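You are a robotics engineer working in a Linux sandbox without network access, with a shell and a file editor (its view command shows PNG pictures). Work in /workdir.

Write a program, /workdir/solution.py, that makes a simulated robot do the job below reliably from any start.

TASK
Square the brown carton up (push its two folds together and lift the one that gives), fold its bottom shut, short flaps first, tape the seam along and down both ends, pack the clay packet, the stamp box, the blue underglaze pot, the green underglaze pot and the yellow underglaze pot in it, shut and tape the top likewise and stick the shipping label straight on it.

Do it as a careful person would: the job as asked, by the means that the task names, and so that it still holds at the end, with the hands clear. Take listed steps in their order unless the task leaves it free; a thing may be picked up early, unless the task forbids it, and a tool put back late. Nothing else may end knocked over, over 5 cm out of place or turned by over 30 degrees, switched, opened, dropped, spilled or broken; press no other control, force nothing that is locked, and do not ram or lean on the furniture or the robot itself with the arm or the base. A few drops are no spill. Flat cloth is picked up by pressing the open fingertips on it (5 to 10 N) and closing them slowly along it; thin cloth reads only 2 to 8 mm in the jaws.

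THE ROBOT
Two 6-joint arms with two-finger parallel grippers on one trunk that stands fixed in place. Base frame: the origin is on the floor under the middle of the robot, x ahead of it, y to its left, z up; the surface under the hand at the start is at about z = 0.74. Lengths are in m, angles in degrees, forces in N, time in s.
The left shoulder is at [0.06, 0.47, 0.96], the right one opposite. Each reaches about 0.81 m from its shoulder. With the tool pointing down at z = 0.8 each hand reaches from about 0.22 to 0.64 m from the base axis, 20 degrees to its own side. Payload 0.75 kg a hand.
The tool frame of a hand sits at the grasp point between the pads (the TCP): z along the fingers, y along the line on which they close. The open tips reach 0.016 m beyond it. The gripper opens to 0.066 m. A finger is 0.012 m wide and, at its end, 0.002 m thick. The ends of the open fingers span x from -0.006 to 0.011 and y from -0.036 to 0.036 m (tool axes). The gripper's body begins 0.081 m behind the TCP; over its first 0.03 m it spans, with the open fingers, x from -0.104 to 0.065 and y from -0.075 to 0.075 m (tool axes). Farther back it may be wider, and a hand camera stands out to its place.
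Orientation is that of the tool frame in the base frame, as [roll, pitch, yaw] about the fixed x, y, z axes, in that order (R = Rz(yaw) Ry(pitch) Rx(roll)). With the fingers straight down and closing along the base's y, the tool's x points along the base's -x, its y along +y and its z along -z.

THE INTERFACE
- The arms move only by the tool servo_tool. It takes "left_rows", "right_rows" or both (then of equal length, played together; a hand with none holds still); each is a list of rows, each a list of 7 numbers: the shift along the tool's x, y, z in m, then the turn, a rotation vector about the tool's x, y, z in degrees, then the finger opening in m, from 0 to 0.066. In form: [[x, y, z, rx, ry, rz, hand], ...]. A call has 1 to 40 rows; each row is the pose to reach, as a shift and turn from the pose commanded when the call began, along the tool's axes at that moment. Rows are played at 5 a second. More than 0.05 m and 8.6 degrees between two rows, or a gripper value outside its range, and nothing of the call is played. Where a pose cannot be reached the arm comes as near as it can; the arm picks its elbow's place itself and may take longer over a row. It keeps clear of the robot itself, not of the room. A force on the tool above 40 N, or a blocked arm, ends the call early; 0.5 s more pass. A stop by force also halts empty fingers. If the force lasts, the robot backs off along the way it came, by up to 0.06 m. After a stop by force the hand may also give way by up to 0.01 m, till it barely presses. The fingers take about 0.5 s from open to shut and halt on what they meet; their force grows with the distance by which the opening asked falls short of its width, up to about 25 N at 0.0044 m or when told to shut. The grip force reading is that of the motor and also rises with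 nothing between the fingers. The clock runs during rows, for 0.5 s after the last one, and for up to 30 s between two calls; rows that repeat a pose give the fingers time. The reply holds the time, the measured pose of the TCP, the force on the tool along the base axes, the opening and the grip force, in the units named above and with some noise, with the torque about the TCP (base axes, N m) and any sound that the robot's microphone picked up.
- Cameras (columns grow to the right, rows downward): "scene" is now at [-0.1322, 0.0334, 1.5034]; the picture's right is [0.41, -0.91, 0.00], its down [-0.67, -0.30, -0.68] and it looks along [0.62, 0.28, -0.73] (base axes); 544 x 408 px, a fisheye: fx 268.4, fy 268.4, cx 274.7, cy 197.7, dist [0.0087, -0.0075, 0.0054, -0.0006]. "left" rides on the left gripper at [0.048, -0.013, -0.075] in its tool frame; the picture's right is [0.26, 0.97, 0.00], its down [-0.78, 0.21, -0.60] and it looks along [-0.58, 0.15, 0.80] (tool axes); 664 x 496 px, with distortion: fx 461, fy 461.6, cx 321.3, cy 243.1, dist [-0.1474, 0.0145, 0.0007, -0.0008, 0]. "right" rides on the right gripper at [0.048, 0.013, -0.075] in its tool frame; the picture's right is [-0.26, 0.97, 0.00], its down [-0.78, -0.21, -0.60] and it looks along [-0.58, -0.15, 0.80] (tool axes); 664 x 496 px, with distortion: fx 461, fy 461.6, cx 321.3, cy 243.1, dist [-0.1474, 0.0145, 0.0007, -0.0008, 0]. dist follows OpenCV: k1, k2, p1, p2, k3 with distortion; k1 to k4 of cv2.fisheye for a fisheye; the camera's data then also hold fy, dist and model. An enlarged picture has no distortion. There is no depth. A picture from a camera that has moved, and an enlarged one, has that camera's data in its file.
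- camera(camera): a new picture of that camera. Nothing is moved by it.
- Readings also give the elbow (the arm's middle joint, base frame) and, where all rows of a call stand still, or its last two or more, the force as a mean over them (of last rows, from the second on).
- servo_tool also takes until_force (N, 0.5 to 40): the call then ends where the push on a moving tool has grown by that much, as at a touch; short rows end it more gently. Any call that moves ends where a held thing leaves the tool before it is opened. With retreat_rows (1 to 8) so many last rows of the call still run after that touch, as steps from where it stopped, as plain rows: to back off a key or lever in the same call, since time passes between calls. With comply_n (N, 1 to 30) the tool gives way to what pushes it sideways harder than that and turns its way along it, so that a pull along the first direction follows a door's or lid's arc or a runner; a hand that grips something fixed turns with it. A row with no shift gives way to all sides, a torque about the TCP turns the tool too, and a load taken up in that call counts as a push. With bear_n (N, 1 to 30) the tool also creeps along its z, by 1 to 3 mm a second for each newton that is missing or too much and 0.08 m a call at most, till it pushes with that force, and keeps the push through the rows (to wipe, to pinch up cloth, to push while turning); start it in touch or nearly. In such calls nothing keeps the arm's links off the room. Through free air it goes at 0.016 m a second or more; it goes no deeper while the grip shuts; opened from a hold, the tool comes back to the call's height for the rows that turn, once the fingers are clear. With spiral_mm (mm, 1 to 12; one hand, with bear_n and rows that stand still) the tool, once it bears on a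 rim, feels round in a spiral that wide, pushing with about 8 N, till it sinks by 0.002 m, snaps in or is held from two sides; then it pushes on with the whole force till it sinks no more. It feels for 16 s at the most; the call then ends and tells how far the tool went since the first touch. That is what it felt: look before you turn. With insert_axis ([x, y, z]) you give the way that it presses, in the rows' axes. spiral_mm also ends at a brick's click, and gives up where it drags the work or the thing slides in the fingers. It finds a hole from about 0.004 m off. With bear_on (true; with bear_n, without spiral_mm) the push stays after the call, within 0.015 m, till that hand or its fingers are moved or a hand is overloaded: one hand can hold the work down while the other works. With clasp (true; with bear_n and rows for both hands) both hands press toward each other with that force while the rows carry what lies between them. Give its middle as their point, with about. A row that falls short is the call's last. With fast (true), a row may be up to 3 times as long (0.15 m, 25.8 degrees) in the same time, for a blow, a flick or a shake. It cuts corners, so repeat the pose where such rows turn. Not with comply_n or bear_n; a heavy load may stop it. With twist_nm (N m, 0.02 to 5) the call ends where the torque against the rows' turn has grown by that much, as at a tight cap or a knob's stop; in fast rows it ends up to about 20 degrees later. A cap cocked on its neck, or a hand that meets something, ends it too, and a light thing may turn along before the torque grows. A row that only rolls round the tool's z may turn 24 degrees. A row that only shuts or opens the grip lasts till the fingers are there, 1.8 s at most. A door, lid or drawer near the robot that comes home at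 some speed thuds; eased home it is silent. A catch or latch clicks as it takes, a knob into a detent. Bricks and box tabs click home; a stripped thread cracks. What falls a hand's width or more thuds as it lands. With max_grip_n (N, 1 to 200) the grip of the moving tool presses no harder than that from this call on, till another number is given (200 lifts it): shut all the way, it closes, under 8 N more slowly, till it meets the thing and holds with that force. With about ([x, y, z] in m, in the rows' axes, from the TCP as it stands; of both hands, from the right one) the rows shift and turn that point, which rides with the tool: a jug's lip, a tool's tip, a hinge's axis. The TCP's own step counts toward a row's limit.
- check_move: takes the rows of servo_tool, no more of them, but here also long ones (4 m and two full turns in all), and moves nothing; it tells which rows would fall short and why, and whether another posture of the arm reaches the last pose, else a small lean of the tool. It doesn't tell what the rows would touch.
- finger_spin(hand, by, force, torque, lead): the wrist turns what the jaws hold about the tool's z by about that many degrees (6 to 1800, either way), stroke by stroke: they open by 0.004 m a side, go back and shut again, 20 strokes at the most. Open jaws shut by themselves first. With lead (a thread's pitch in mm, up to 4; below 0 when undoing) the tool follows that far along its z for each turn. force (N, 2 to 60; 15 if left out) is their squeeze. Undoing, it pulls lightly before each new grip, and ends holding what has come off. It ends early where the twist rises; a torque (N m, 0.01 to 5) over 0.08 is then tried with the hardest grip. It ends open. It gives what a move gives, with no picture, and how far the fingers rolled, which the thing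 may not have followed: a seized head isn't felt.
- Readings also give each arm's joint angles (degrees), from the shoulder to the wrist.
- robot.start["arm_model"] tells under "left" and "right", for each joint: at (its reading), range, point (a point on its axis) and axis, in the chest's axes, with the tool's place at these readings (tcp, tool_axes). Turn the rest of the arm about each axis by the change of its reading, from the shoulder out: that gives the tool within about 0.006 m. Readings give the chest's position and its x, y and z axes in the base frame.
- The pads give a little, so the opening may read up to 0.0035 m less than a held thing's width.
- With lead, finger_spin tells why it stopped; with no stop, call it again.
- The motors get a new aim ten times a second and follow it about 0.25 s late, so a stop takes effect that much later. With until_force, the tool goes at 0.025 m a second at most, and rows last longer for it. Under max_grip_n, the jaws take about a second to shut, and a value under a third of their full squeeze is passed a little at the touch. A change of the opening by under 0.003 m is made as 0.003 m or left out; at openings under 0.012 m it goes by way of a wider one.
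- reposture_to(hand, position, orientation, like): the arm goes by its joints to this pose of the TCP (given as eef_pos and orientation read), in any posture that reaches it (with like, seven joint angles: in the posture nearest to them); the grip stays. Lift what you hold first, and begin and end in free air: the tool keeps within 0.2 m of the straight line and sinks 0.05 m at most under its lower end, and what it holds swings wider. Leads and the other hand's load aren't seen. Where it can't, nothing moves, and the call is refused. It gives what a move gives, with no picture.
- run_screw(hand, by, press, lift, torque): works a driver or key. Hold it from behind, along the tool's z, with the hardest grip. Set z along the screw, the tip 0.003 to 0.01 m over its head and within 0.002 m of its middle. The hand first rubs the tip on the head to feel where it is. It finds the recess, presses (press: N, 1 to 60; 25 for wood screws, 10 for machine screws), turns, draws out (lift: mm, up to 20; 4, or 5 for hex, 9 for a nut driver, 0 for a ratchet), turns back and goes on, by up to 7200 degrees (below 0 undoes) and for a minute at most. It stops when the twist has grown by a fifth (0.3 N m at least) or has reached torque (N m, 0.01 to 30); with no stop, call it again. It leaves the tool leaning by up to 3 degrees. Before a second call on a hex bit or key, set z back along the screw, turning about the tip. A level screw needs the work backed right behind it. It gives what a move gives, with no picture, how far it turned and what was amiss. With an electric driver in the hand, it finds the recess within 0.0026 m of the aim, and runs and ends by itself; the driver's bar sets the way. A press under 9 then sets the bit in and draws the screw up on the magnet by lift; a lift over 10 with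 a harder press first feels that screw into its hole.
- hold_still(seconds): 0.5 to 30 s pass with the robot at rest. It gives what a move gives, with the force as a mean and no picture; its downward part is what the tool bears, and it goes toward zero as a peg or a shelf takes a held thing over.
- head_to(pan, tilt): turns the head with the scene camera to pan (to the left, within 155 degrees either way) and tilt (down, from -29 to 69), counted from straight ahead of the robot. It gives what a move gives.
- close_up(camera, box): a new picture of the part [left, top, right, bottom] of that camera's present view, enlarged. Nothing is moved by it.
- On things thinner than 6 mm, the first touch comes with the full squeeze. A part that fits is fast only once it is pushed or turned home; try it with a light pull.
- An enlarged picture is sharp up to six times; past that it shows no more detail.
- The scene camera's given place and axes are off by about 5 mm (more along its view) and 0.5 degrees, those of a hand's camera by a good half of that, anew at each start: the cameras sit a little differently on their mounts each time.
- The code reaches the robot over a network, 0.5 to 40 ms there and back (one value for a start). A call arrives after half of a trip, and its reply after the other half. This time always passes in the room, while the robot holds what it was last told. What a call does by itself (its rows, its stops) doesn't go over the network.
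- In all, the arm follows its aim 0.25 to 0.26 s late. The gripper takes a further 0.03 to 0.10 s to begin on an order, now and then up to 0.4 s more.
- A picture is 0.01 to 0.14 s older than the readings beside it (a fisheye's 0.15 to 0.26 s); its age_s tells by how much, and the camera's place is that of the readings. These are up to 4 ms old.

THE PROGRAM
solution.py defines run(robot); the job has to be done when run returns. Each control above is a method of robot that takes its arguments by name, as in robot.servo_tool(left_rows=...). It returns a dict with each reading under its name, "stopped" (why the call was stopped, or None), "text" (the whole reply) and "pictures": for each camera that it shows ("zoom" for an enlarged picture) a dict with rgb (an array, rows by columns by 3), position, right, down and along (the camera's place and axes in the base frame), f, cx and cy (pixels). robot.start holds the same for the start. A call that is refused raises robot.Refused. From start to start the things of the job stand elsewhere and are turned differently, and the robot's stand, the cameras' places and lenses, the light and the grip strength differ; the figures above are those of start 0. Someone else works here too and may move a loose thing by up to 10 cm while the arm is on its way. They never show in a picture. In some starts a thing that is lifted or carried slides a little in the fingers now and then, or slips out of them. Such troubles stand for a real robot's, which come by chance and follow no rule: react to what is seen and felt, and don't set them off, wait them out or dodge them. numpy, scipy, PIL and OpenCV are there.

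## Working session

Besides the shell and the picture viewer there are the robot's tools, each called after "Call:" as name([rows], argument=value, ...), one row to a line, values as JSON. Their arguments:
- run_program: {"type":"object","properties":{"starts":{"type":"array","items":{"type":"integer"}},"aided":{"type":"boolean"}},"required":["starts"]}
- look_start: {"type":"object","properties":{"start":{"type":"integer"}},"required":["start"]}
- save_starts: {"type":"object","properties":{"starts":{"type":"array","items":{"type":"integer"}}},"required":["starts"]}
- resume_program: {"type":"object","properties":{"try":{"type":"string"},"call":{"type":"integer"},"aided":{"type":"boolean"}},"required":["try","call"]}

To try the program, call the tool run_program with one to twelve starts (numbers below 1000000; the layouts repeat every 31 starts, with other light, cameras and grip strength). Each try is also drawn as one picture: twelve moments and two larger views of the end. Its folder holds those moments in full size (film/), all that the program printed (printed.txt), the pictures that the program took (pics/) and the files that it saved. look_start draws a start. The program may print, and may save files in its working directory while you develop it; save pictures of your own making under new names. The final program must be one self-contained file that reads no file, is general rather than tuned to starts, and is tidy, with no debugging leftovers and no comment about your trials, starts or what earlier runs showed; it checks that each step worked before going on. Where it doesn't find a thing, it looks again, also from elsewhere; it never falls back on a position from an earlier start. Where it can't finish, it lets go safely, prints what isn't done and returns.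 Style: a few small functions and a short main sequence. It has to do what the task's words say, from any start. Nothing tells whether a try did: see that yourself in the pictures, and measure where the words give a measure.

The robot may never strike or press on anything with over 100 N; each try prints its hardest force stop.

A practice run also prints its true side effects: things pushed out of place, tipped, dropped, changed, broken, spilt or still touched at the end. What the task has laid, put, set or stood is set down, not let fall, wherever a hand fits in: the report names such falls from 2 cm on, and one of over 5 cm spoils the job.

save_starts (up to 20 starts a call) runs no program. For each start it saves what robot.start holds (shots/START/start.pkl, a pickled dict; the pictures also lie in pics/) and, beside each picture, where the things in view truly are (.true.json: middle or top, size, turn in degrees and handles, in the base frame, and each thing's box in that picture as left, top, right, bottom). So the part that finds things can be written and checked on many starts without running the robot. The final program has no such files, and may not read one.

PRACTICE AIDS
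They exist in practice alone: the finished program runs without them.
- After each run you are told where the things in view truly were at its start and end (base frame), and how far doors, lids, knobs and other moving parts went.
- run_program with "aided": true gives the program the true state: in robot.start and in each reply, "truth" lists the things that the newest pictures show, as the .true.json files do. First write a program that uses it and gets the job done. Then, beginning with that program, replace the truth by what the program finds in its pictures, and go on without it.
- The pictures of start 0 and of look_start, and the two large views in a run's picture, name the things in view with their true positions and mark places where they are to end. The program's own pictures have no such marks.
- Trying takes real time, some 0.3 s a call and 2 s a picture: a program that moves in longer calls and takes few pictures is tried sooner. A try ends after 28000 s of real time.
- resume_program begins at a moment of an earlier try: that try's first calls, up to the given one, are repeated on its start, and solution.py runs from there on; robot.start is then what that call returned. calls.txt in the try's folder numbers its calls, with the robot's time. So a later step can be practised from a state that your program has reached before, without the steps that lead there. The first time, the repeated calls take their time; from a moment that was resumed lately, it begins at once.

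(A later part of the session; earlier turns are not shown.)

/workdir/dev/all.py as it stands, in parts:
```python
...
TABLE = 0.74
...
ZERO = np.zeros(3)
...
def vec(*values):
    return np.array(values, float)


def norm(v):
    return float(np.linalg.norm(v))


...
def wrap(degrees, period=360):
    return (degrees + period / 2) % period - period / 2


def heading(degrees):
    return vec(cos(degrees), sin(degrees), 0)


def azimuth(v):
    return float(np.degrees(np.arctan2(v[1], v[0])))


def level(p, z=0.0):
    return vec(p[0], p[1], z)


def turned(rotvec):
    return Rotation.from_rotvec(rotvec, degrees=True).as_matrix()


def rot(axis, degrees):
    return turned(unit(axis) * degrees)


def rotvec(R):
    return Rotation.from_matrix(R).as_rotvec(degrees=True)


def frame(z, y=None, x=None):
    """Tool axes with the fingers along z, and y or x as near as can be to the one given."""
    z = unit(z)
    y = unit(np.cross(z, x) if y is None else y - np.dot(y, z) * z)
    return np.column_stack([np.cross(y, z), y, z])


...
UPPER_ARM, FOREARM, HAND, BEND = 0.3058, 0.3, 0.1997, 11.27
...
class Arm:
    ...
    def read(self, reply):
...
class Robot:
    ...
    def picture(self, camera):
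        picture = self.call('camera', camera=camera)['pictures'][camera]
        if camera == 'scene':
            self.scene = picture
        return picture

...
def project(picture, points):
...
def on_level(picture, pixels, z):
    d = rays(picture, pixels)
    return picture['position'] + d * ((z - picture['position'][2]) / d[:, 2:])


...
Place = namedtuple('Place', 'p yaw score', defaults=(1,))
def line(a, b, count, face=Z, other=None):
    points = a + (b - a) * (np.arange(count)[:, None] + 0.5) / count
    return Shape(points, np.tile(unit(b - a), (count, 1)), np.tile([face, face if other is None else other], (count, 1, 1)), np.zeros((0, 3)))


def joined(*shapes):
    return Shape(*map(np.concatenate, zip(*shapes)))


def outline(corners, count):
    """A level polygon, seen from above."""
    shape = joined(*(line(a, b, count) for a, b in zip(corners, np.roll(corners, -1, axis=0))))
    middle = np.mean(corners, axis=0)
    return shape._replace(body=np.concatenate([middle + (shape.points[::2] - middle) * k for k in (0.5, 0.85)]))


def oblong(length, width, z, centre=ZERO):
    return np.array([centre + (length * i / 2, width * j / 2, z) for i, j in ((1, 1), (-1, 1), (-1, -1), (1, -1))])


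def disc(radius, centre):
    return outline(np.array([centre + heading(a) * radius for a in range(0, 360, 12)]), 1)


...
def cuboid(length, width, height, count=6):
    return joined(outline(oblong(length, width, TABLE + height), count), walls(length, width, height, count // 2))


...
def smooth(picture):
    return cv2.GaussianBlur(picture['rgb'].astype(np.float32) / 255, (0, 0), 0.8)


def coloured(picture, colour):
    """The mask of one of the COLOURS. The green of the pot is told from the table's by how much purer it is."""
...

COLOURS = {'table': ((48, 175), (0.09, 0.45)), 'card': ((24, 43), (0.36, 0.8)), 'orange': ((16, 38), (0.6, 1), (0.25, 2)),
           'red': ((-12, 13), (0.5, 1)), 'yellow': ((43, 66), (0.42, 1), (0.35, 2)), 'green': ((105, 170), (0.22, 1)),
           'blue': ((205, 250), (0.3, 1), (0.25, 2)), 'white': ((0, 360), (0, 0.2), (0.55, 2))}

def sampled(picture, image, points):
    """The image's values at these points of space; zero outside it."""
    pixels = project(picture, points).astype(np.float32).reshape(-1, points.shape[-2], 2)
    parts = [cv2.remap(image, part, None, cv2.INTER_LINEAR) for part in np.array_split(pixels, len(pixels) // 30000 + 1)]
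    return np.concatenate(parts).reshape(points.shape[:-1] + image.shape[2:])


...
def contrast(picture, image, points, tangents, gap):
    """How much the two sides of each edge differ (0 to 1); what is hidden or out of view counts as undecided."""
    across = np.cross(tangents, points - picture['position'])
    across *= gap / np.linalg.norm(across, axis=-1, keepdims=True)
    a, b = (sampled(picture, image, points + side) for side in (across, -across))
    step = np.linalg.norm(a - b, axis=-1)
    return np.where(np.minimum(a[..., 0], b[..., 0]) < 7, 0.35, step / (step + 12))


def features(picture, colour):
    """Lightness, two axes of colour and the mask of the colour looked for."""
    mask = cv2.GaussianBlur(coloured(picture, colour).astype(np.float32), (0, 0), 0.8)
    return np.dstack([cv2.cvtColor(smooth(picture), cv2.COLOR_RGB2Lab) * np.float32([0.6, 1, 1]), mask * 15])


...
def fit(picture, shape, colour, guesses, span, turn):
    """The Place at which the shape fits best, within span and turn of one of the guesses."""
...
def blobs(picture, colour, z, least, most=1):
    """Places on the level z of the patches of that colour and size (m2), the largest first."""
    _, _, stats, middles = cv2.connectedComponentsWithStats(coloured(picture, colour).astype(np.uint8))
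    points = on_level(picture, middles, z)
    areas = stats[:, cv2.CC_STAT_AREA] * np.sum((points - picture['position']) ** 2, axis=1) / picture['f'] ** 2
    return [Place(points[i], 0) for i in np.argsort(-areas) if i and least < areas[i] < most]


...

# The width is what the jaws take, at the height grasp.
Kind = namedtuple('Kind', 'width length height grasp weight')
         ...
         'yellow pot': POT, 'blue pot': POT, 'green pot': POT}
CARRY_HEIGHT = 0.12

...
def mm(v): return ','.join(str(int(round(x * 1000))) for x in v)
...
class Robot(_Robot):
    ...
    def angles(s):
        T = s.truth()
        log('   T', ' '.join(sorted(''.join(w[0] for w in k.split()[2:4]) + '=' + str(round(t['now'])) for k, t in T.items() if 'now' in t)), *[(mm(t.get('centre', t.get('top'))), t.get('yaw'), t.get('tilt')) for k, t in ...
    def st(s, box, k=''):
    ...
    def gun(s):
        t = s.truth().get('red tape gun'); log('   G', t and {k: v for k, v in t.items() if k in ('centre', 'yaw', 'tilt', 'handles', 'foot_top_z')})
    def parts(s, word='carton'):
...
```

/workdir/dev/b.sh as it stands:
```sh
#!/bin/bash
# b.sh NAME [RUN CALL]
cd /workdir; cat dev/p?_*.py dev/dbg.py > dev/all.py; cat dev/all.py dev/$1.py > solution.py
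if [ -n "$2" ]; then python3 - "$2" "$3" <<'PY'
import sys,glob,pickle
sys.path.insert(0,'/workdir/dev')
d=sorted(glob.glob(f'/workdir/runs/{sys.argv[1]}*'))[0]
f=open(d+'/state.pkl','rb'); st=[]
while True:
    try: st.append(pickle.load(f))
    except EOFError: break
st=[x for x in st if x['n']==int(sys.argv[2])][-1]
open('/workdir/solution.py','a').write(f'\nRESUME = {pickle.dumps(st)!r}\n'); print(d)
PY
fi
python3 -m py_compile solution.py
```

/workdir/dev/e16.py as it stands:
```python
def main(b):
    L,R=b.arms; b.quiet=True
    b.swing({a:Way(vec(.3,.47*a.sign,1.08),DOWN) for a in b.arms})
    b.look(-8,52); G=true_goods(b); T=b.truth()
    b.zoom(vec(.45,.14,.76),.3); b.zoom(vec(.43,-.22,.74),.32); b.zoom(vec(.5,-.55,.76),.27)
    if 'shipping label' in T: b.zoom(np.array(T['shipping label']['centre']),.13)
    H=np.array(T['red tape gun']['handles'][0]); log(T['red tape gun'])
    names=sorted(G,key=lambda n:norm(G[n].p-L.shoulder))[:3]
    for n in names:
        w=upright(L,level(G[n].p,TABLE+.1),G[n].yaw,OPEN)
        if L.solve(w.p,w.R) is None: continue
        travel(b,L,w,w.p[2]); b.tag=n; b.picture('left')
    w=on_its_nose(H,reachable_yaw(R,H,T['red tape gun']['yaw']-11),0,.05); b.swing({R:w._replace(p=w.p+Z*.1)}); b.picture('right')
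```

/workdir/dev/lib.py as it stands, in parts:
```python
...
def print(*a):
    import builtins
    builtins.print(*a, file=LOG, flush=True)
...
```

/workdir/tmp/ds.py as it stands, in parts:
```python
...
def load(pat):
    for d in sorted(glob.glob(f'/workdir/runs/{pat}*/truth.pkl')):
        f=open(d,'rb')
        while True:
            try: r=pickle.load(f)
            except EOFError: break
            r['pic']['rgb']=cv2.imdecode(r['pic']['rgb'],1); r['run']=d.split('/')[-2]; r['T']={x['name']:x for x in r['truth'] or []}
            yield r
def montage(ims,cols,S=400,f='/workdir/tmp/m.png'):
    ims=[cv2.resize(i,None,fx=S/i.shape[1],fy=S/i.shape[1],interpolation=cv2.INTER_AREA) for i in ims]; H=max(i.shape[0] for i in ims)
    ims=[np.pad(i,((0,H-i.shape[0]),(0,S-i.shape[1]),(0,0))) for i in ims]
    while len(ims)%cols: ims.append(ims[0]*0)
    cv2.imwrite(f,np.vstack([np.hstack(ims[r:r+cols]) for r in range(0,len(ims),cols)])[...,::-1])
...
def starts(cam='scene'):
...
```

View /workdir/tmp/m.png

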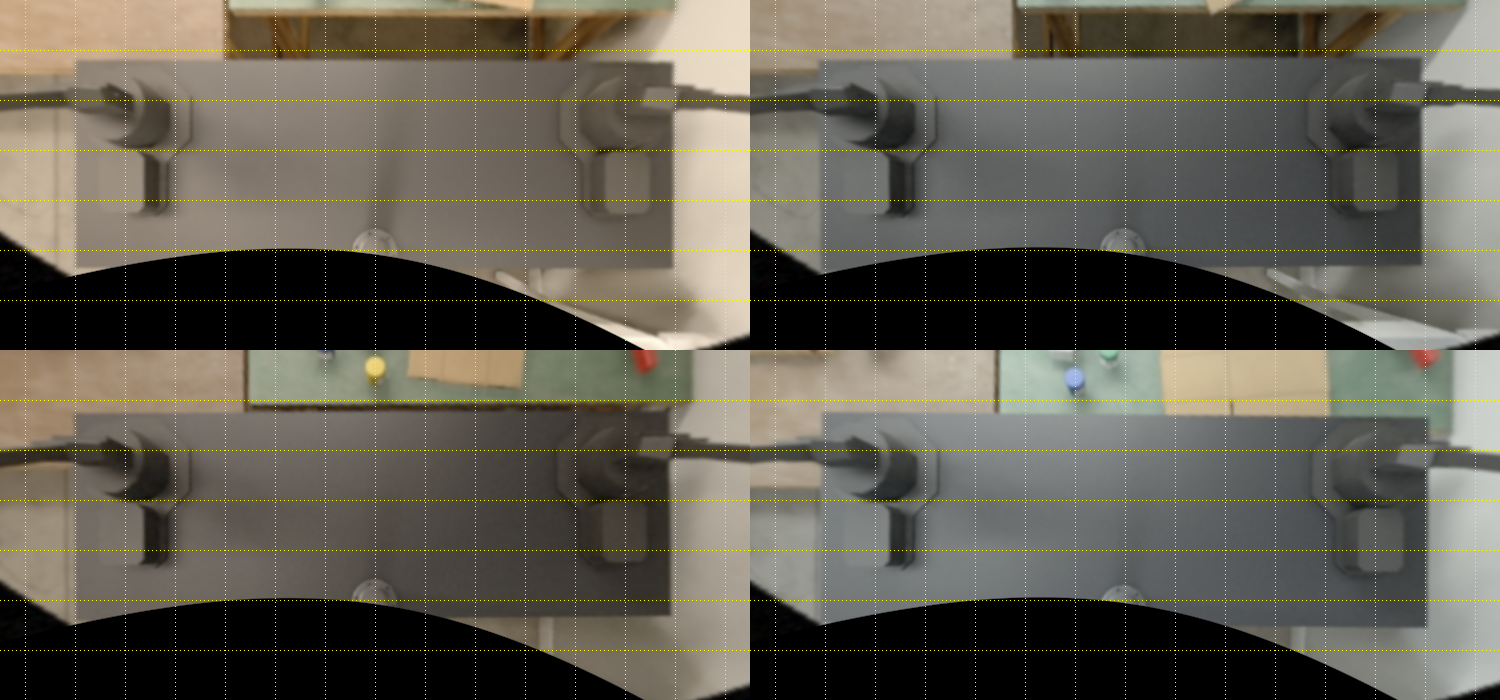

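```bash
cd /workdir; python3 - <<'E'
s=open('dev/p1_sight.py').read()
s+='''

# ---------------------------------------------------------------- the head's camera

# The robot's own base plate, on which the camera's place and colour cast are checked.
PLATE = oblong(0.415, 1.2, 0.833, vec(-0.0295, 0, 0))


def calibration(picture):
    """The shift, the turn and the colour gains that make the plate in the picture look as it is."""
    points, tangents, _, _ = joined(*(line(PLATE[i], PLATE[(i + 1) % 4], n) for i, n in enumerate((25, 40, 25, 60))))
    image = cv2.cvtColor(smooth(picture), cv2.COLOR_RGB2Lab)
    out, offsets, arms = np.cross(tangents, Z), np.linspace(-0.025, 0.025, 101), points - picture['position']
    profiles = sampled(picture, image, points[:, None] + out[:, None] * offsets[:, None])
    steps = np.linalg.norm(profiles[:, 8:] - profiles[:, :-8], axis=-1)
    peaks = np.maximum(steps - 0.8 * steps.max(axis=1, keepdims=True), 0)
    misses = peaks @ offsets[4:-4] / np.maximum(peaks.sum(axis=1), 1e-6)
    normals = np.cross(tangents, arms)
    normals /= np.sum(normals * out, axis=1, keepdims=True)
    rows = np.hstack([normals * 0.005, np.cross(arms, normals) * np.radians(0.5)])
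    good = (profiles[..., 0].min(axis=1) > 0) & (steps.max(axis=1) > 5)
    error = least_squares(lambda e: np.r_[(rows @ e + misses)[good] / 0.001, e * 0.7], np.zeros(6), loss='cauchy').x
    grey = np.median(sampled(picture, smooth(picture), outline(oblong(0.14, 0.5, 0.833, X * 0.1), 12).body[None])[0], axis=0)
    return error[:3] * 0.005, turned(error[3:] * 0.5), np.float32(grey.mean() / grey)


def corrected(picture, shift=ZERO, turn=np.eye(3), gains=1):
    return dict(picture, rgb=picture['rgb'] * gains, position=picture['position'] + shift,
                **{axis: turn @ picture[axis] for axis in ('right', 'down', 'along')})
'''
open('dev/p1_sight.py','w').write(s)
E
dev/b.sh e16; cat > tmp/v3.py <<'E'
import sys,time; sys.path.insert(0,'/workdir/tmp')
from ds import *
import all as A
from all import *
SH={'stamp box':(cuboid(.05,.075,.032),'orange',9),**{c+' underglaze pot':(disc(.021,Z*.786),c,0) for c in('blue','green','yellow')}}
D=list(load('067')); TT={'067_start'+r['run']:r['T'] for r in starts()}
for r in D: TT[r['run']].update(r['T'])
obs={}
for r in D:
    if r['n']==5:
        p=r['pic'];T=TT[r['run']]; o=obs[r['run']]=[]
        for k,(sh,c,turn) in SH.items():
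            if k in T and T[k]['centre'][1]>-.15: f=fit(p,sh,c,[Place(np.array(T[k]['centre']),T[k]['yaw'])],.016,turn); o.append((level(f.p,.78),level(T[k]['centre'],.78)))
def res(par,show=False):
    A.PLATE=oblong(par[0],par[1],par[2],vec(par[3],0,0)); out=[]
    for r in D:
        if r['n']==4:
            p=r['pic']; sh,R,g=calibration(p); q=corrected(p,sh,R)
            e=np.array([on_level(q,project(p,a),.78)[0]-b for a,b in obs[r['run']]]); out.append(e.mean(0)[:2])
            if show: print(r['run'],mm(sh),rotvec(R).round(2),'before',mm(np.mean([a-b for a,b in obs[r['run']]],0)[:2]),'after',mm(out[-1]))
    return np.ravel(out)*1000
x0=vec(.415,1.2,.833,-.0295); res(x0,True)
s=least_squares(lambda d:np.r_[res(x0+d/1000),d*.3],np.zeros(4),diff_step=None,jac=lambda d:np.array([(np.r_[res(x0+(d+e)/1000),(d+e)*.3]-np.r_[res(x0+(d-e)/1000),(d-e)*.3])/2 for e in np.eye(4)]).T,max_nfev=6); print(x0+s.x/1000); res(x0+s.x/1000,True)
E
python3 tmp/v3.py
```

```text
067_start0 -2,-4,2 [0.1  0.09 0.2 ] before -3,-3 after -5,-3
067_start12 -1,-9,-2 [ 0.03  0.3  -0.27] before 6,10 after -3,-3
067_start17 -17,1,5 [-0.29  0.02 -0.45] before -5,5 after -19,-2
067_start20 7,-9,-9 [ 0.26 -0.24  0.63] before -7,-2 after -2,-2
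067_start21 -4,-7,-2 [0.46 0.47 0.02] before 11,-2 after -5,-3
067_start28 3,-21,-6 [0.85 0.5  0.41] before 7,-1 after -5,-8
067_start3 4,-6,3 [-0.16  0.16 -0.13] before -8,6 after -4,-3
067_start9 -5,-69,-3 [ 3.71 -0.33  0.35] before -9,-7 after -9,-25
[ 0.4147  1.1986  0.837  -0.0273]
067_start0 2,-4,5 [0.08 0.15 0.2 ] before -3,-3 after 0,-3
067_start12 2,-9,1 [-0.01  0.29 -0.29] before 6,10 after 3,-2
067_start17 -16,-1,8 [-0.17 -0.04 -0.39] before -5,5 after -14,-2
067_start20 10,-8,-5 [ 0.24 -0.17  0.63] before -7,-2 after 2,-2
067_start21 -1,-11,1 [0.64 0.53 0.01] before 11,-2 after -1,-5
067_start28 5,-19,-2 [0.76 0.47 0.4 ] before 7,-1 after 0,-7
067_start3 5,-7,7 [-0.11  0.04 -0.11] before -8,6 after 1,-2
067_start9 -8,-1,2 [ 0.51  0.   -0.12] before -9,-7 after -15,-2
```

```bash
cd /workdir; python3 - <<'E'
s=open('dev/p1_sight.py').read()
s=s.replace("""    steps = np.linalg.norm(profiles[:, 8:] - profiles[:, :-8], axis=-1)
    peaks = np.maximum(steps - 0.8 * steps.max(axis=1, keepdims=True), 0)
    misses = peaks @ offsets[4:-4] / np.maximum(peaks.sum(axis=1), 1e-6)
""","""    steps = np.linalg.norm(profiles[:, 4:] - profiles[:, :-4], axis=-1)
    peaks = (steps[:, 1:-1] > 1.3) & (steps[:, 1:-1] >= steps[:, 2:]) & (steps[:, 1:-1] >= steps[:, :-2])
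    misses = offsets[3:-3][peaks.argmax(axis=1)]
""").replace("(steps.max(axis=1) > 5)","peaks.any(axis=1)")
s=s.replace("""    profiles = sampled(picture, image, points[:, None] + out[:, None] * offsets[:, None])
""","""    profiles = np.mean([sampled(picture, image, (points + tangents * along)[:, None] + out[:, None] * offsets[:, None])
                        for along in np.linspace(-0.012, 0.012, 9)], axis=0)
    profiles = cv2.GaussianBlur(profiles, (9, 1), 2)
""").replace("    grey = np.median(sampled","    global DBG; DBG=(misses*1000,(rows@error+misses)*1000,good)\n    grey = np.median(sampled")
s=s.replace("PLATE = oblong(0.415, 1.2, 0.833, vec(-0.0295, 0, 0))","PLATE = oblong(0.415, 1.2, 0.833, vec(-0.0275, 0, 0))")
open('dev/p1_sight.py','w').write(s)
s=open('tmp/v3.py').read().replace("-.0295","-.0275").replace("mm(out[-1]))","mm(out[-1]),*[f'{np.median(A.DBG[1][a:b][A.DBG[2][a:b]]):.1f}/{np.mean(abs(A.DBG[1][a:b][A.DBG[2][a:b]])<1.5):.1f}/{A.DBG[2][a:b].sum()}' for a,b in((0,25),(25,65),(65,90),(90,150))])")
open('tmp/v3.py','w').write(s)
E
dev/b.sh e16; python3 tmp/v3.py
```

```text
067_start0 1,-6,2 [0.16 0.13 0.25] before -3,-3 after -3,-4 0.0/0.8/22 0.6/0.9/12 -0.1/0.8/24 0.3/1.0/59
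067_start12 2,-8,-2 [-0.05  0.3  -0.28] before 6,10 after -1,-2 -0.0/0.8/18 0.3/0.9/13 -0.2/0.9/25 0.1/1.0/59
067_start17 2,-2,5 [-0.15  0.09 -0.3 ] before -5,5 after -2,-2 0.0/0.8/21 0.4/1.0/13 0.0/0.9/23 0.2/0.9/60
067_start20 13,-8,-8 [0.25 0.09 0.62] before -7,-2 after -1,-2 0.1/0.6/21 0.4/1.0/13 0.0/0.9/25 0.1/1.0/60
067_start21 -1,-5,-2 [0.32 0.48 0.  ] before 11,-2 after -3,-3 -0.1/1.0/21 0.5/1.0/13 -0.1/0.9/25 0.2/0.9/60
067_start28 7,-7,-5 [0.2  0.56 0.36] before 7,-1 after -2,-3 -0.0/1.0/22 0.5/1.0/13 -0.1/0.9/24 0.1/0.9/60
067_start3 4,-7,3 [-0.13  0.04 -0.07] before -8,6 after -2,-3 -0.1/1.0/22 0.4/1.0/13 -0.1/0.9/25 0.1/1.0/60
067_start9 8,-6,-1 [ 0.74 -0.06  0.06] before -9,-7 after -1,-3 -0.0/0.9/21 0.4/1.0/13 0.1/0.9/25 0.1/0.9/60
[ 0.4184  1.2008  0.8364 -0.03  ]
067_start0 -1,4,6 [-0.31  0.1   0.01] before -3,-3 after -1,-1 -0.0/1.0/22 0.1/1.0/12 0.0/0.9/24 0.1/1.0/60
067_start12 1,3,2 [-0.53  0.33 -0.51] before 6,10 after 1,0 0.2/0.9/18 -0.2/0.9/13 0.1/0.9/25 -0.1/1.0/59
067_start17 -1,6,9 [-0.53  0.02 -0.52] before -5,5 after 0,0 0.2/0.9/21 -0.1/1.0/13 0.1/0.9/24 0.1/0.9/60
067_start20 11,3,-4 [-0.22  0.04  0.39] before -7,-2 after 1,1 0.2/0.7/22 -0.2/1.0/13 -0.0/0.9/25 -0.0/1.0/60
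067_start21 -3,6,2 [-0.17  0.45 -0.23] before 11,-2 after 0,-1 0.1/0.9/21 -0.2/1.0/13 0.0/0.9/25 -0.1/0.9/60
067_start28 4,3,-1 [-0.27  0.48  0.14] before 7,-1 after 0,-1 0.1/1.0/23 -0.1/1.0/13 0.1/0.9/24 -0.1/0.9/60
067_start3 2,3,7 [-0.58 -0.01 -0.29] before -8,6 after 0,0 0.0/1.0/22 -0.2/1.0/13 0.1/0.9/25 0.0/0.9/60
067_start9 5,5,3 [ 0.26 -0.12 -0.17] before -9,-7 after 1,0 0.1/0.9/21 -0.1/1.0/13 0.1/0.9/25 -0.1/1.0/60
```

```bash
cd /workdir
python3 - <<'E'
s=open('dev/p1_sight.py').read()
s=s.replace("    global DBG; DBG=(misses*1000,(rows@error+misses)*1000,good)\n","").replace("PLATE = oblong(0.415, 1.2, 0.833, vec(-0.0275, 0, 0))","PLATE = oblong(0.4184, 1.2008, 0.8364, vec(-0.03, 0, 0))")
s=s.replace("""COLOURS = {'table': ((48, 175), (0.09, 0.45)), 'card': ((24, 43), (0.36, 0.8)),""","""COLOURS = {'table': ((58, 175), (0.07, 0.45)), 'card': ((26, 44), (0.33, 0.75)),""")
s=s.replace("""    step = np.linalg.norm(a - b, axis=-1)
    return np.where(np.minimum(a[..., 0], b[..., 0]) < 7, 0.35, step / (step + 12))
""","""    step = np.linalg.norm(a - b, axis=-1)
    return np.where(np.minimum(a[..., 0], b[..., 0]) <= 0, 0.35, step / (step + 12))
""")
s=s.replace('''    """Lightness, two axes of colour and the mask of the colour looked for."""
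    mask = cv2.GaussianBlur(coloured(picture, colour).astype(np.float32), (0, 0), 0.8)
    return np.dstack([cv2.cvtColor(smooth(picture), cv2.COLOR_RGB2Lab) * np.float32([0.6, 1, 1]), mask * 15])
''','''    """Lightness (below zero on the robot), two axes of colour and the mask of the colour looked for."""
    mask = cv2.GaussianBlur(coloured(picture, colour).astype(np.float32), (0, 0), 0.8)
    lab = cv2.cvtColor(smooth(picture), cv2.COLOR_RGB2Lab)
    robot = ((lab[..., 0] < 36) & (np.linalg.norm(lab[..., 1:], axis=-1) < 4.5) & (colour != 'white')).astype(np.uint8)
    robot = cv2.morphologyEx(robot, cv2.MORPH_OPEN, np.ones((4, 4)))
    if picture['position'][2] > 1.4:
        cv2.fillPoly(robot, [project(picture, outline(PLATE * (0.5, 1, 1) + X * PLATE[0, 0] / 2, 12).points).astype(np.int32)], 1)
    lab[cv2.dilate(robot, np.ones((5, 5))) > 0, 0] = -1000
    return np.dstack([lab * np.float32([0.6, 1, 1]), mask * 15])
''')
s+='''

# ---------------------------------------------------------------- finding the things

FLAT = outline(oblong(0.376, 0.259, TABLE + 0.009), 14)
LABEL = outline(oblong(0.114, 0.076, TABLE + 0.075), 10)
HUB = vec(0.129, 0.026, 0)
GUN = joined(disc(0.054, Z * 0.793)._replace(body=np.zeros((0, 3))), disc(0.0375, Z * 0.796), outline(oblong(0.13, 0.021, 0.784, vec(0.005, 0, 0) - HUB), 10))

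# The width is what the jaws take, at the height grasp.
Kind = namedtuple('Kind', 'width length height grasp weight colour')
GOODS = {'stamp box': Kind(0.05, 0.075, 0.032, 0.031, 0.6, 'orange'), 'clay packet': Kind(0.052, 0.085, 0.038, 0.031, 3, 'white'),
         **{colour + ' pot': Kind(0.042, 0.042, 0.046, 0.038, 0.8, colour) for colour in ('yellow', 'blue', 'green')}}


def find_table(picture):
    """The near edge and the left edge of the work table."""
    xs, ys = np.arange(0.2, 0.7, 0.004), np.arange(-0.5, 0.6, 0.004)
    green = sampled(picture, coloured(picture, 'table').astype(np.float32), np.stack(np.broadcast_arrays(xs[:, None], ys, TABLE), axis=-1))
    near = xs[np.argmax(green[:, ys < 0.22].mean(axis=1) > 0.2)]
    return near, ys[green[(xs > near) & (xs < near + 0.3)].mean(axis=0) > 0.3].max(initial=0)


def best_fit(picture, shape, colour, guesses, span, turn, least=0.45):
    place = fit(picture, shape, colour, guesses[:5], span, turn) if guesses else None
    return place if place and place.score > least else None


def find_flat(picture):
    guesses = [g._replace(yaw=-75) for g in blobs(picture, 'card', TABLE, 0.02) if g.p[1] < 0.15]
    return best_fit(picture, FLAT, 'card', guesses[:1], 0.05, 90)


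def find_label(picture):
    guesses = [g for g in blobs(picture, 'white', LABEL.points[0, 2], 0.002, 0.012) if 0.4 < g.p[0] < 0.8 and -0.15 < g.p[1] < 0.4]
    return best_fit(picture, LABEL, 'white', guesses, 0.03, 50, 0.55)


def find_gun(picture):
    guesses = [g for g in blobs(picture, 'red', 0.796, 0.0015) if g.p[1] < -0.25]
    place = best_fit(picture, GUN, 'red', guesses, 0.015, 70)
    return place and place._replace(p=level(place.p - rot(Z, place.yaw) @ HUB, TABLE + 0.029))


def fit_good(picture, name, guesses, span, turn):
    kind = GOODS[name]
    if kind.width == kind.length:
        return best_fit(picture, disc(kind.width / 2, Z * (TABLE + kind.height)), kind.colour, guesses, span, 0, 0.55)
    return best_fit(picture, cuboid(kind.width, kind.length, kind.height), kind.colour, guesses, span, turn, 0.4)


def find_good(picture, name, allowed):
    """Where one of the goods stands, among the points that are allowed."""
    orange = GOODS[name].colour == 'orange'
    guesses = [g for g in blobs(picture, GOODS[name].colour, TABLE + 0.03, 0.0002 if orange else 0.0005, 0.008) if allowed(g.p)]
    return fit_good(picture, name, guesses, 0.04 if orange else 0.02, 90)
'''
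open('dev/p1_sight.py','w').write(s)
s=open('dev/p5_items.py').read()
i=s.index("# The width is what"); j=s.index("CARRY_HEIGHT =")
open('dev/p5_items.py','w').write(s[:i]+s[j:])
E
dev/b.sh e16; cat > tmp/v4.py <<'E'
import sys,time; sys.path.insert(0,'/workdir/tmp')
from ds import *
from all import *
D=list(load('067')); TT={'067_start'+r['run']:r['T'] for r in starts()}
for r in D: TT[r['run']].update(r['T'])
def cmp(f,c,yaw): return f"{mm((f.p-c)[:2])} {wrap(f.yaw-yaw,180):.0f} s{f.score:.2f}|" if f else 'None|'
for r in D:
    p=r['pic']; T=TT[r['run']]
    if r['n']==4: cal=calibration(p); print(); print(r['run'][9:],mm(find_table(corrected(p,*cal))),end=' ')
    if r['n']<5: continue
    p=corrected(p,*cal)
    if r['n']==5:
        lab=find_label(p); t=T['shipping label']; print('label',cmp(lab,t['centre'],t['yaw']+90),end=' '); seen=[lab]
        for k in GOODS:
            t=T[k.replace(' pot',' underglaze pot')]; f=find_good(p,k,lambda q:.2<q[0]<.7 and -.3<q[1]<.35 and all(norm((q-s.p)[:2])>(.08 if s is lab else .04) for s in seen if s)); seen.append(f)
            print(k[:2],cmp(f,t['centre'],t['yaw']*('pot' not in k)),end=' ')
    if r['n']==6:
        t=T['brown carton inside']; c=np.array(t['top'])+heading(t['yaw'])*.075+heading(t['yaw']+90)*.0495
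        print('flat',cmp(find_flat(p),c,t['yaw']),end=' ')
    if r['n']==7:
        f=find_gun(p); t=T.get('red tape gun'); print('gun',cmp(f,t['handles'][0],t['yaw']) if t else f and (mm(f.p),round(f.yaw),round(f.score,2)),end=' ')
E
python3 tmp/v4.py
```

```text
0 344,340 label None| st -1,-1 -0 s0.52| cl 0,-1 -1 s0.54| ye None| bl 0,-1 0 s0.76| gr -1,-2 0 s0.70| flat None| gun ('519,-555,769', 11, np.float64(0.69)) 
12 344,240 label 2,0 -0 s0.72| st 2,0 1 s0.49| cl None| ye 1,0 0 s0.76| bl 1,0 0 s0.77| gr 1,0 0 s0.70| flat 4,0 -0 s0.64| gun ('564,-617,769', -2, np.float64(0.68)) 
17 240,288 label -2,-1 0 s0.78| st -1,0 -0 s0.69| cl 0,-1 0 s0.60| ye 0,0 0 s0.78| bl 0,0 0 s0.75| gr 0,0 0 s0.66| flat -1,-1 -1 s0.63| gun 1,1 0 s0.69| 
20 224,288 label 0,1 0 s0.75| st 1,2 -1 s0.51| cl -158,-124 8 s0.42| ye 1,2 0 s0.78| bl 1,1 0 s0.76| gr 1,0 0 s0.69| flat 3,2 1 s0.56| gun 2,1 0 s0.72| 
21 240,188 label 1,0 -1 s0.75| st 0,-1 0 s0.72| cl None| ye 0,0 0 s0.78| bl 0,0 0 s0.70| gr 1,0 0 s0.69| flat 3,0 0 s0.62| gun ('388,-657,769', -10, np.float64(0.69)) 
28 240,240 label -1,-1 0 s0.76| st 0,-1 0 s0.49| cl None| ye None| bl 0,-1 0 s0.76| gr 0,-1 0 s0.71| flat 2,1 1 s0.61| gun -1,2 0 s0.72| 
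3 244,340 label 1,-1 -0 s0.77| st 1,0 0 s0.52| cl 0,-1 0 s0.63| ye 0,-1 0 s0.77| bl 0,0 0 s0.64| gr 1,0 0 s0.67| flat -1,0 -0 s0.64| gun 1,0 0 s0.70| 
9 244,288 label 0,0 1 s0.75| st 1,-1 1 s0.51| cl 0,-2 -1 s0.64| ye 1,0 0 s0.78| bl 0,-1 0 s0.75| gr 0,0 0 s0.67| flat 3,-2 -0 s0.59| gun 1,0 0 s0.70| 
```

```bash
cd /workdir; cat > tmp/v5.py <<'E'
import sys,time; sys.path.insert(0,'/workdir/tmp')
from ds import *
from all import *
def classes(p):
    o=np.zeros(p['rgb'].shape,np.uint8)
    for c,v in dict(table=(0,70,0),card=(150,110,60),white=(255,255,255),orange=(255,120,0),red=(255,0,0),yellow=(255,255,0),green=(0,255,0),blue=(0,0,255)).items(): o[coloured(p,c)]=v
    o[features(p,'card')[...,0]<0]//=2; o[features(p,'card')[...,0]<0]+=np.uint8([60,0,60])
    return o
if __name__=='__main__':
  ims=[];ms=[]
  for r in load('067'):
    if r['n']==4: cal=calibration(r['pic']); print(r['run'],cal[2])
    if r['n']==5 and r['run'][9:] in('0','12','20','28'): p=corrected(r['pic'],*cal); ims.append(np.clip(p['rgb'],0,255).astype(np.uint8)); ms.append(classes(p))
  montage(ims+ms,4,380)
E
python3 tmp/v5.py
```

```text
067_start0 [0.8809 0.996  1.1618]
067_start12 [1.0105 0.9854 1.0044]
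067_start17 [0.905  0.9964 1.1218]
067_start20 [1.0333 0.9837 0.9846]
067_start21 [0.9686 0.9867 1.0481]
067_start28 [0.9778 0.9978 1.0255]
067_start3 [0.9473 0.996  1.0634]
067_start9 [0.9718 0.9961 1.0341]
```

View /workdir/tmp/m.png

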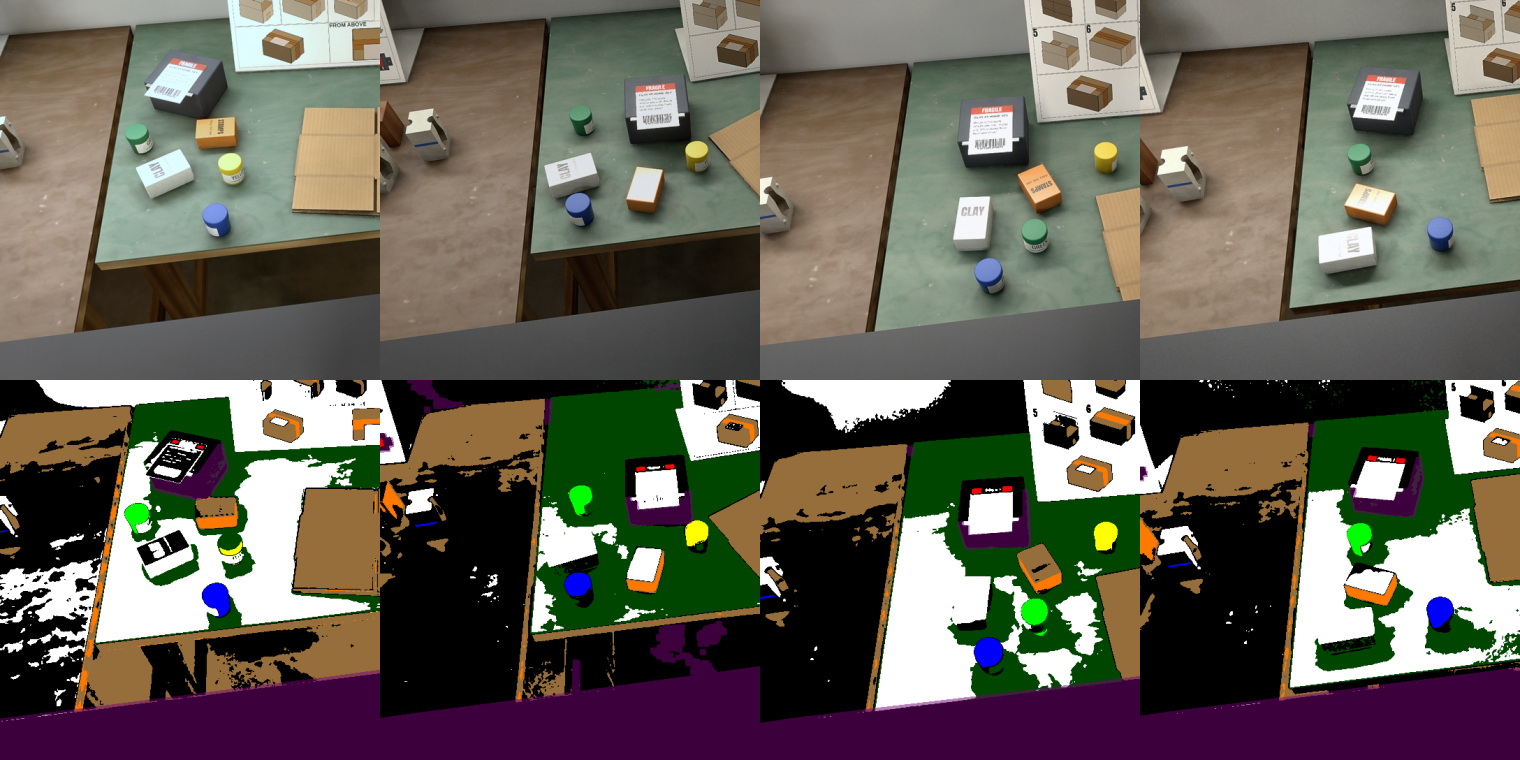

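```bash
cd /workdir; python3 - <<'E'
s=open('dev/p1_sight.py').read()
s=s.replace("""    return dict(picture, rgb=picture['rgb'] * gains, position""","""    glare = np.clip((picture['rgb'].astype(np.float32) - 215) / 40, 0, 1)
    rgb = np.minimum(picture['rgb'] * (gains + (np.maximum(gains, 1) - gains) * glare), 255)
    return dict(picture, rgb=rgb, position""")
s=s.replace("'white': ((0, 360), (0, 0.2), (0.55, 2))","'white': ((0, 360), (0, 0.09), (0.58, 2))").replace("((16, 38), (0.6, 1), (0.25, 2))","((16, 38), (0.55, 1), (0.3, 2))")
s=s.replace('''def find_table(picture):
    """The near edge and the left edge of the work table."""
    xs, ys = np.arange(0.2, 0.7, 0.004), np.arange(-0.5, 0.6, 0.004)
    green = sampled(picture, coloured(picture, 'table').astype(np.float32), np.stack(np.broadcast_arrays(xs[:, None], ys, TABLE), axis=-1))
''','''def from_above(picture, colour, xs, ys):
    """The mask of a colour on a grid of the table's level."""
    return sampled(picture, coloured(picture, colour).astype(np.float32), np.stack(np.broadcast_arrays(xs[:, None], ys, TABLE), axis=-1)) > 0.5


def find_table(picture):
    """The near edge and the left edge of the work table."""
    xs, ys = np.arange(0.2, 0.7, 0.004), np.arange(-0.5, 0.6, 0.004)
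    green = from_above(picture, 'table', xs, ys)
''')
s=s.replace('''def find_flat(picture):
    guesses = [g._replace(yaw=-75) for g in blobs(picture, 'card', TABLE, 0.02) if g.p[1] < 0.15]
    return best_fit(picture, FLAT, 'card', guesses[:1], 0.05, 90)
''','''def find_flat(picture, near, left):
    xs, ys = np.arange(near, near + 0.42, 0.005), np.arange(-0.65, left, 0.005)
    i, j = np.nonzero(from_above(picture, 'card', xs, ys))
    guesses = [Place(vec(np.median(xs[i]), np.median(ys[j]), TABLE), -70)] if len(i) > 1000 else []
    return best_fit(picture, FLAT, 'card', guesses, 0.06, 90)
''')
open('dev/p1_sight.py','w').write(s)
s=open('tmp/v4.py').read().replace("mm(find_table(corrected(p,*cal)))","mm(tb:=find_table(corrected(p,*cal)))").replace("find_flat(p)","find_flat(p,*tb)")
open('tmp/v4.py','w').write(s)
E
dev/b.sh e16; python3 tmp/v4.py | sed 's/np.float64//'; cat > tmp/v6.py <<'E'
import sys,time; sys.path.insert(0,'/workdir/tmp')
from ds import *
from all import *
L={}
for r in starts():
    p=r['pic'];T=r['T']; cal=calibration(p); p=corrected(p,*cal); tb=find_table(p); g=find_gun(p)
    t=T['brown carton inside']; c=np.array(t['top'])+heading(t['yaw'])*.075+heading(t['yaw']+90)*.0495; l=T['shipping label']
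    L[int(r['run'])]=dict(table=tb,gun=g and (g.p,g.yaw),flat=(level(c,TABLE),t['yaw']),label=(level(l['centre'],TABLE),l['yaw']+90),goods={k:(level(T[n]['centre'],TABLE),T[n]['yaw']) for k in GOODS for n in[k.replace(' pot',' underglaze pot')] if n in T})
    print(r['run'],mm(tb),'flat',mm(c[:2]),int(t['yaw']),'label',mm(l['centre'][:2]),int(l['yaw']+90),'gun',g and (mm(g.p[:2]),round(g.yaw)),len(L[int(r['run'])]['goods']))
pickle.dump(L,open('/workdir/tmp/layouts.pkl','wb'))
E
python3 tmp/v6.py | tr -d "'()"
```

```text
0 344,340 label -1,0 0 s0.74| st -1,-1 -0 s0.54| cl -1,-1 -1 s0.70| ye None| bl 0,0 0 s0.76| gr -1,-2 0 s0.70| flat 1,-5 0 s0.62| gun ('520,-555,769', 10, (0.7)) 
12 344,240 label 2,0 -0 s0.73| st 2,0 1 s0.49| cl 2,-1 0 s0.64| ye 1,0 0 s0.76| bl 1,0 0 s0.77| gr 1,0 0 s0.70| flat 4,0 -0 s0.64| gun ('564,-617,769', -2, (0.68)) 
17 240,288 label -2,-1 0 s0.75| st -1,0 -0 s0.71| cl -1,-1 0 s0.60| ye 0,1 0 s0.78| bl 0,0 0 s0.75| gr 0,0 0 s0.66| flat -1,0 -1 s0.63| gun 1,1 0 s0.69| 
20 224,288 label 0,1 0 s0.73| st 1,2 -0 s0.55| cl 1,1 -0 s0.63| ye 1,2 0 s0.78| bl 1,1 0 s0.76| gr 1,0 0 s0.69| flat 3,1 1 s0.56| gun 2,1 0 s0.72| 
21 244,188 label 2,0 -1 s0.74| st 0,-1 0 s0.73| cl 2,0 1 s0.64| ye 0,0 0 s0.79| bl 0,0 0 s0.70| gr 1,0 0 s0.69| flat 3,0 0 s0.62| gun ('388,-657,769', -10, (0.69)) 
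28 240,240 label -1,-1 -0 s0.74| st 0,0 0 s0.49| cl 1,-1 1 s0.63| ye None| bl 0,-1 0 s0.76| gr 0,-1 0 s0.71| flat 2,1 1 s0.61| gun -1,2 0 s0.72| 
3 244,336 label 1,-1 -0 s0.75| st 2,0 0 s0.53| cl 0,-1 0 s0.63| ye 0,0 0 s0.77| bl 0,0 0 s0.64| gr 1,0 0 s0.67| flat -1,0 -0 s0.65| gun 1,0 0 s0.70| 
9 244,288 label 0,-1 0 s0.75| st 2,-1 0 s0.52| cl 0,-1 -1 s0.65| ye 1,0 0 s0.79| bl 0,-1 0 s0.75| gr 0,0 0 s0.67| flat 3,-2 0 s0.59| gun 1,0 0 s0.70| 0 340,336 flat 491,-198 -101 label 692,205 -25 gun 510,-542, 6 5
1 244,336 flat 419,-196 -75 label 561,171 -31 gun 412,-479, 14 5
2 292,288 flat 490,-230 -82 label 616,200 -3 gun 508,-585, 9 5
3 244,336 flat 434,-149 -11 label 629,100 2 gun 441,-550, 8 5
4 292,340 flat 480,-184 -109 label 635,142 0 gun 437,-525, 9 5
5 244,388 flat 400,-180 -81 label 574,175 -2 gun 357,-499, -5 5
6 244,288 flat 434,-204 -70 label 587,101 3 gun 400,-536, 11 5
7 240,388 flat 407,-147 -76 label 590,271 22 gun 396,-438, 0 5
8 240,284 flat 424,-228 -90 label 585,92 0 gun 383,-570, 9 5
9 240,288 flat 369,-269 -86 label 624,99 8 gun 382,-556, 11 5
10 220,336 flat 376,-199 -128 label 546,134 -26 gun 357,-493, -15 5
11 240,288 flat 462,-169 -63 label 539,187 5 gun 404,-555, -10 5
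12 344,240 flat 516,-311 -64 label 582,3 -1 gun None 5
13 292,392 flat 458,-146 -81 label 680,185 -15 gun 485,-535, 22 5
14 244,340 flat 446,-217 -71 label 603,167 -34 gun 362,-511, -5 5
15 292,288 flat 437,-188 -106 label 620,133 -33 gun 412,-504, 12 5
16 240,236 flat 424,-278 -90 label 585,42 0 gun 387,-623, 8 5
17 240,288 flat 466,-228 -6 label 595,135 6 gun 355,-593, 13 5
18 292,240 flat 490,-286 -69 label 633,88 0 gun 395,-645, -1 5
19 240,336 flat 452,-126 -74 label 624,114 24 gun 434,-568, 14 5
20 224,288 flat 310,-265 -85 label 545,101 -2 gun 377,-631, 26 5
21 240,188 flat 471,-335 -88 label 553,30 4 gun 387,-648, -13 5
22 244,388 flat 430,-117 -90 label 613,182 11 gun 367,-476, -10 5
23 244,288 flat 341,-239 -82 label 616,59 -2 gun 404,-525, -8 5
24 240,388 flat 475,-173 -73 label 583,153 6 gun 404,-512, 11 5
25 292,340 flat 466,-192 -66 label 657,114 -3 gun 448,-499, -2 5
26 244,340 flat 450,-130 -95 label 587,221 -14 gun 361,-580, 10 5
27 292,340 flat 474,-178 -90 label 635,142 0 gun 434,-521, 9 5
28 240,240 flat 526,-280 -90 label 612,79 -14 gun 409,-619, 20 5
29 292,388 flat 453,-149 -99 label 654,251 10 gun 490,-453, -10 5
30 292,388 flat 474,-128 -90 label 635,192 0 gun 432,-461, 4 5
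```

```bash
cd /workdir; sed -i "s/'yellow': ((43, 66), (0.42, 1), (0.35, 2))/'yellow': ((45, 66), (0.33, 1), (0.35, 2))/" dev/p1_sight.py; cat > tmp/r1.py <<'E'
import sys,time; sys.path.insert(0,'/workdir/tmp')
from ds import *
from all import *
Ls=pickle.load(open('/workdir/tmp/layouts.pkl','rb'))
sh={'L':vec(.06,.47,.96),'R':vec(.06,-.47,.96)}
for s,l in Ls.items():
    out=[]
    for k,(p,yaw) in l['goods'].items():
        best={}
        for a,S in sh.items():
            y=azimuth(p-S)+90 if 'pot' in k else yaw
            for lean,roll in sorted(((i,j) for i in range(-40,41,5) for j in range(-20,21,4)),key=lambda c:abs(c[0])+4*abs(c[1])):
                R=rot(heading(y),lean)@rot(heading(y+90),roll)@frame(-Z,heading(y))
                if all(norm(level(p,.775)-R@Z*(HAND+d)-S)<.592 for d in(0,.06)): best[a]=(lean,roll); break
        if 'L' not in best or abs(best['L'][0])>20 or best['L'][1]: out.append(f"{k[:2]}{mm(p[:2])}{best}".replace("'",'').replace(' ',''))
    if out: print(s,*out)
E
python3 tmp/r1.py
```

```text
0 st595,136{L:(25,0)}
1 ye596,-82{R:(-25,0)}
9 gr534,-96{R:(-5,0)}
11 st604,63{L:(40,-8)}
12 ye489,-61{L:(-30,0),R:(-5,0)}
17 st529,-44{L:(-40,0),R:(-25,-4)}
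18 st636,-91{R:(-40,4)} ye515,-21{L:(-25,0),R:(-15,0)}
20 ye493,-101{L:(-40,0),R:(0,0)}
21 st623,-131{R:(-15,-16)}
28 ye336,-184{L:(-40,0),R:(0,0)}
```

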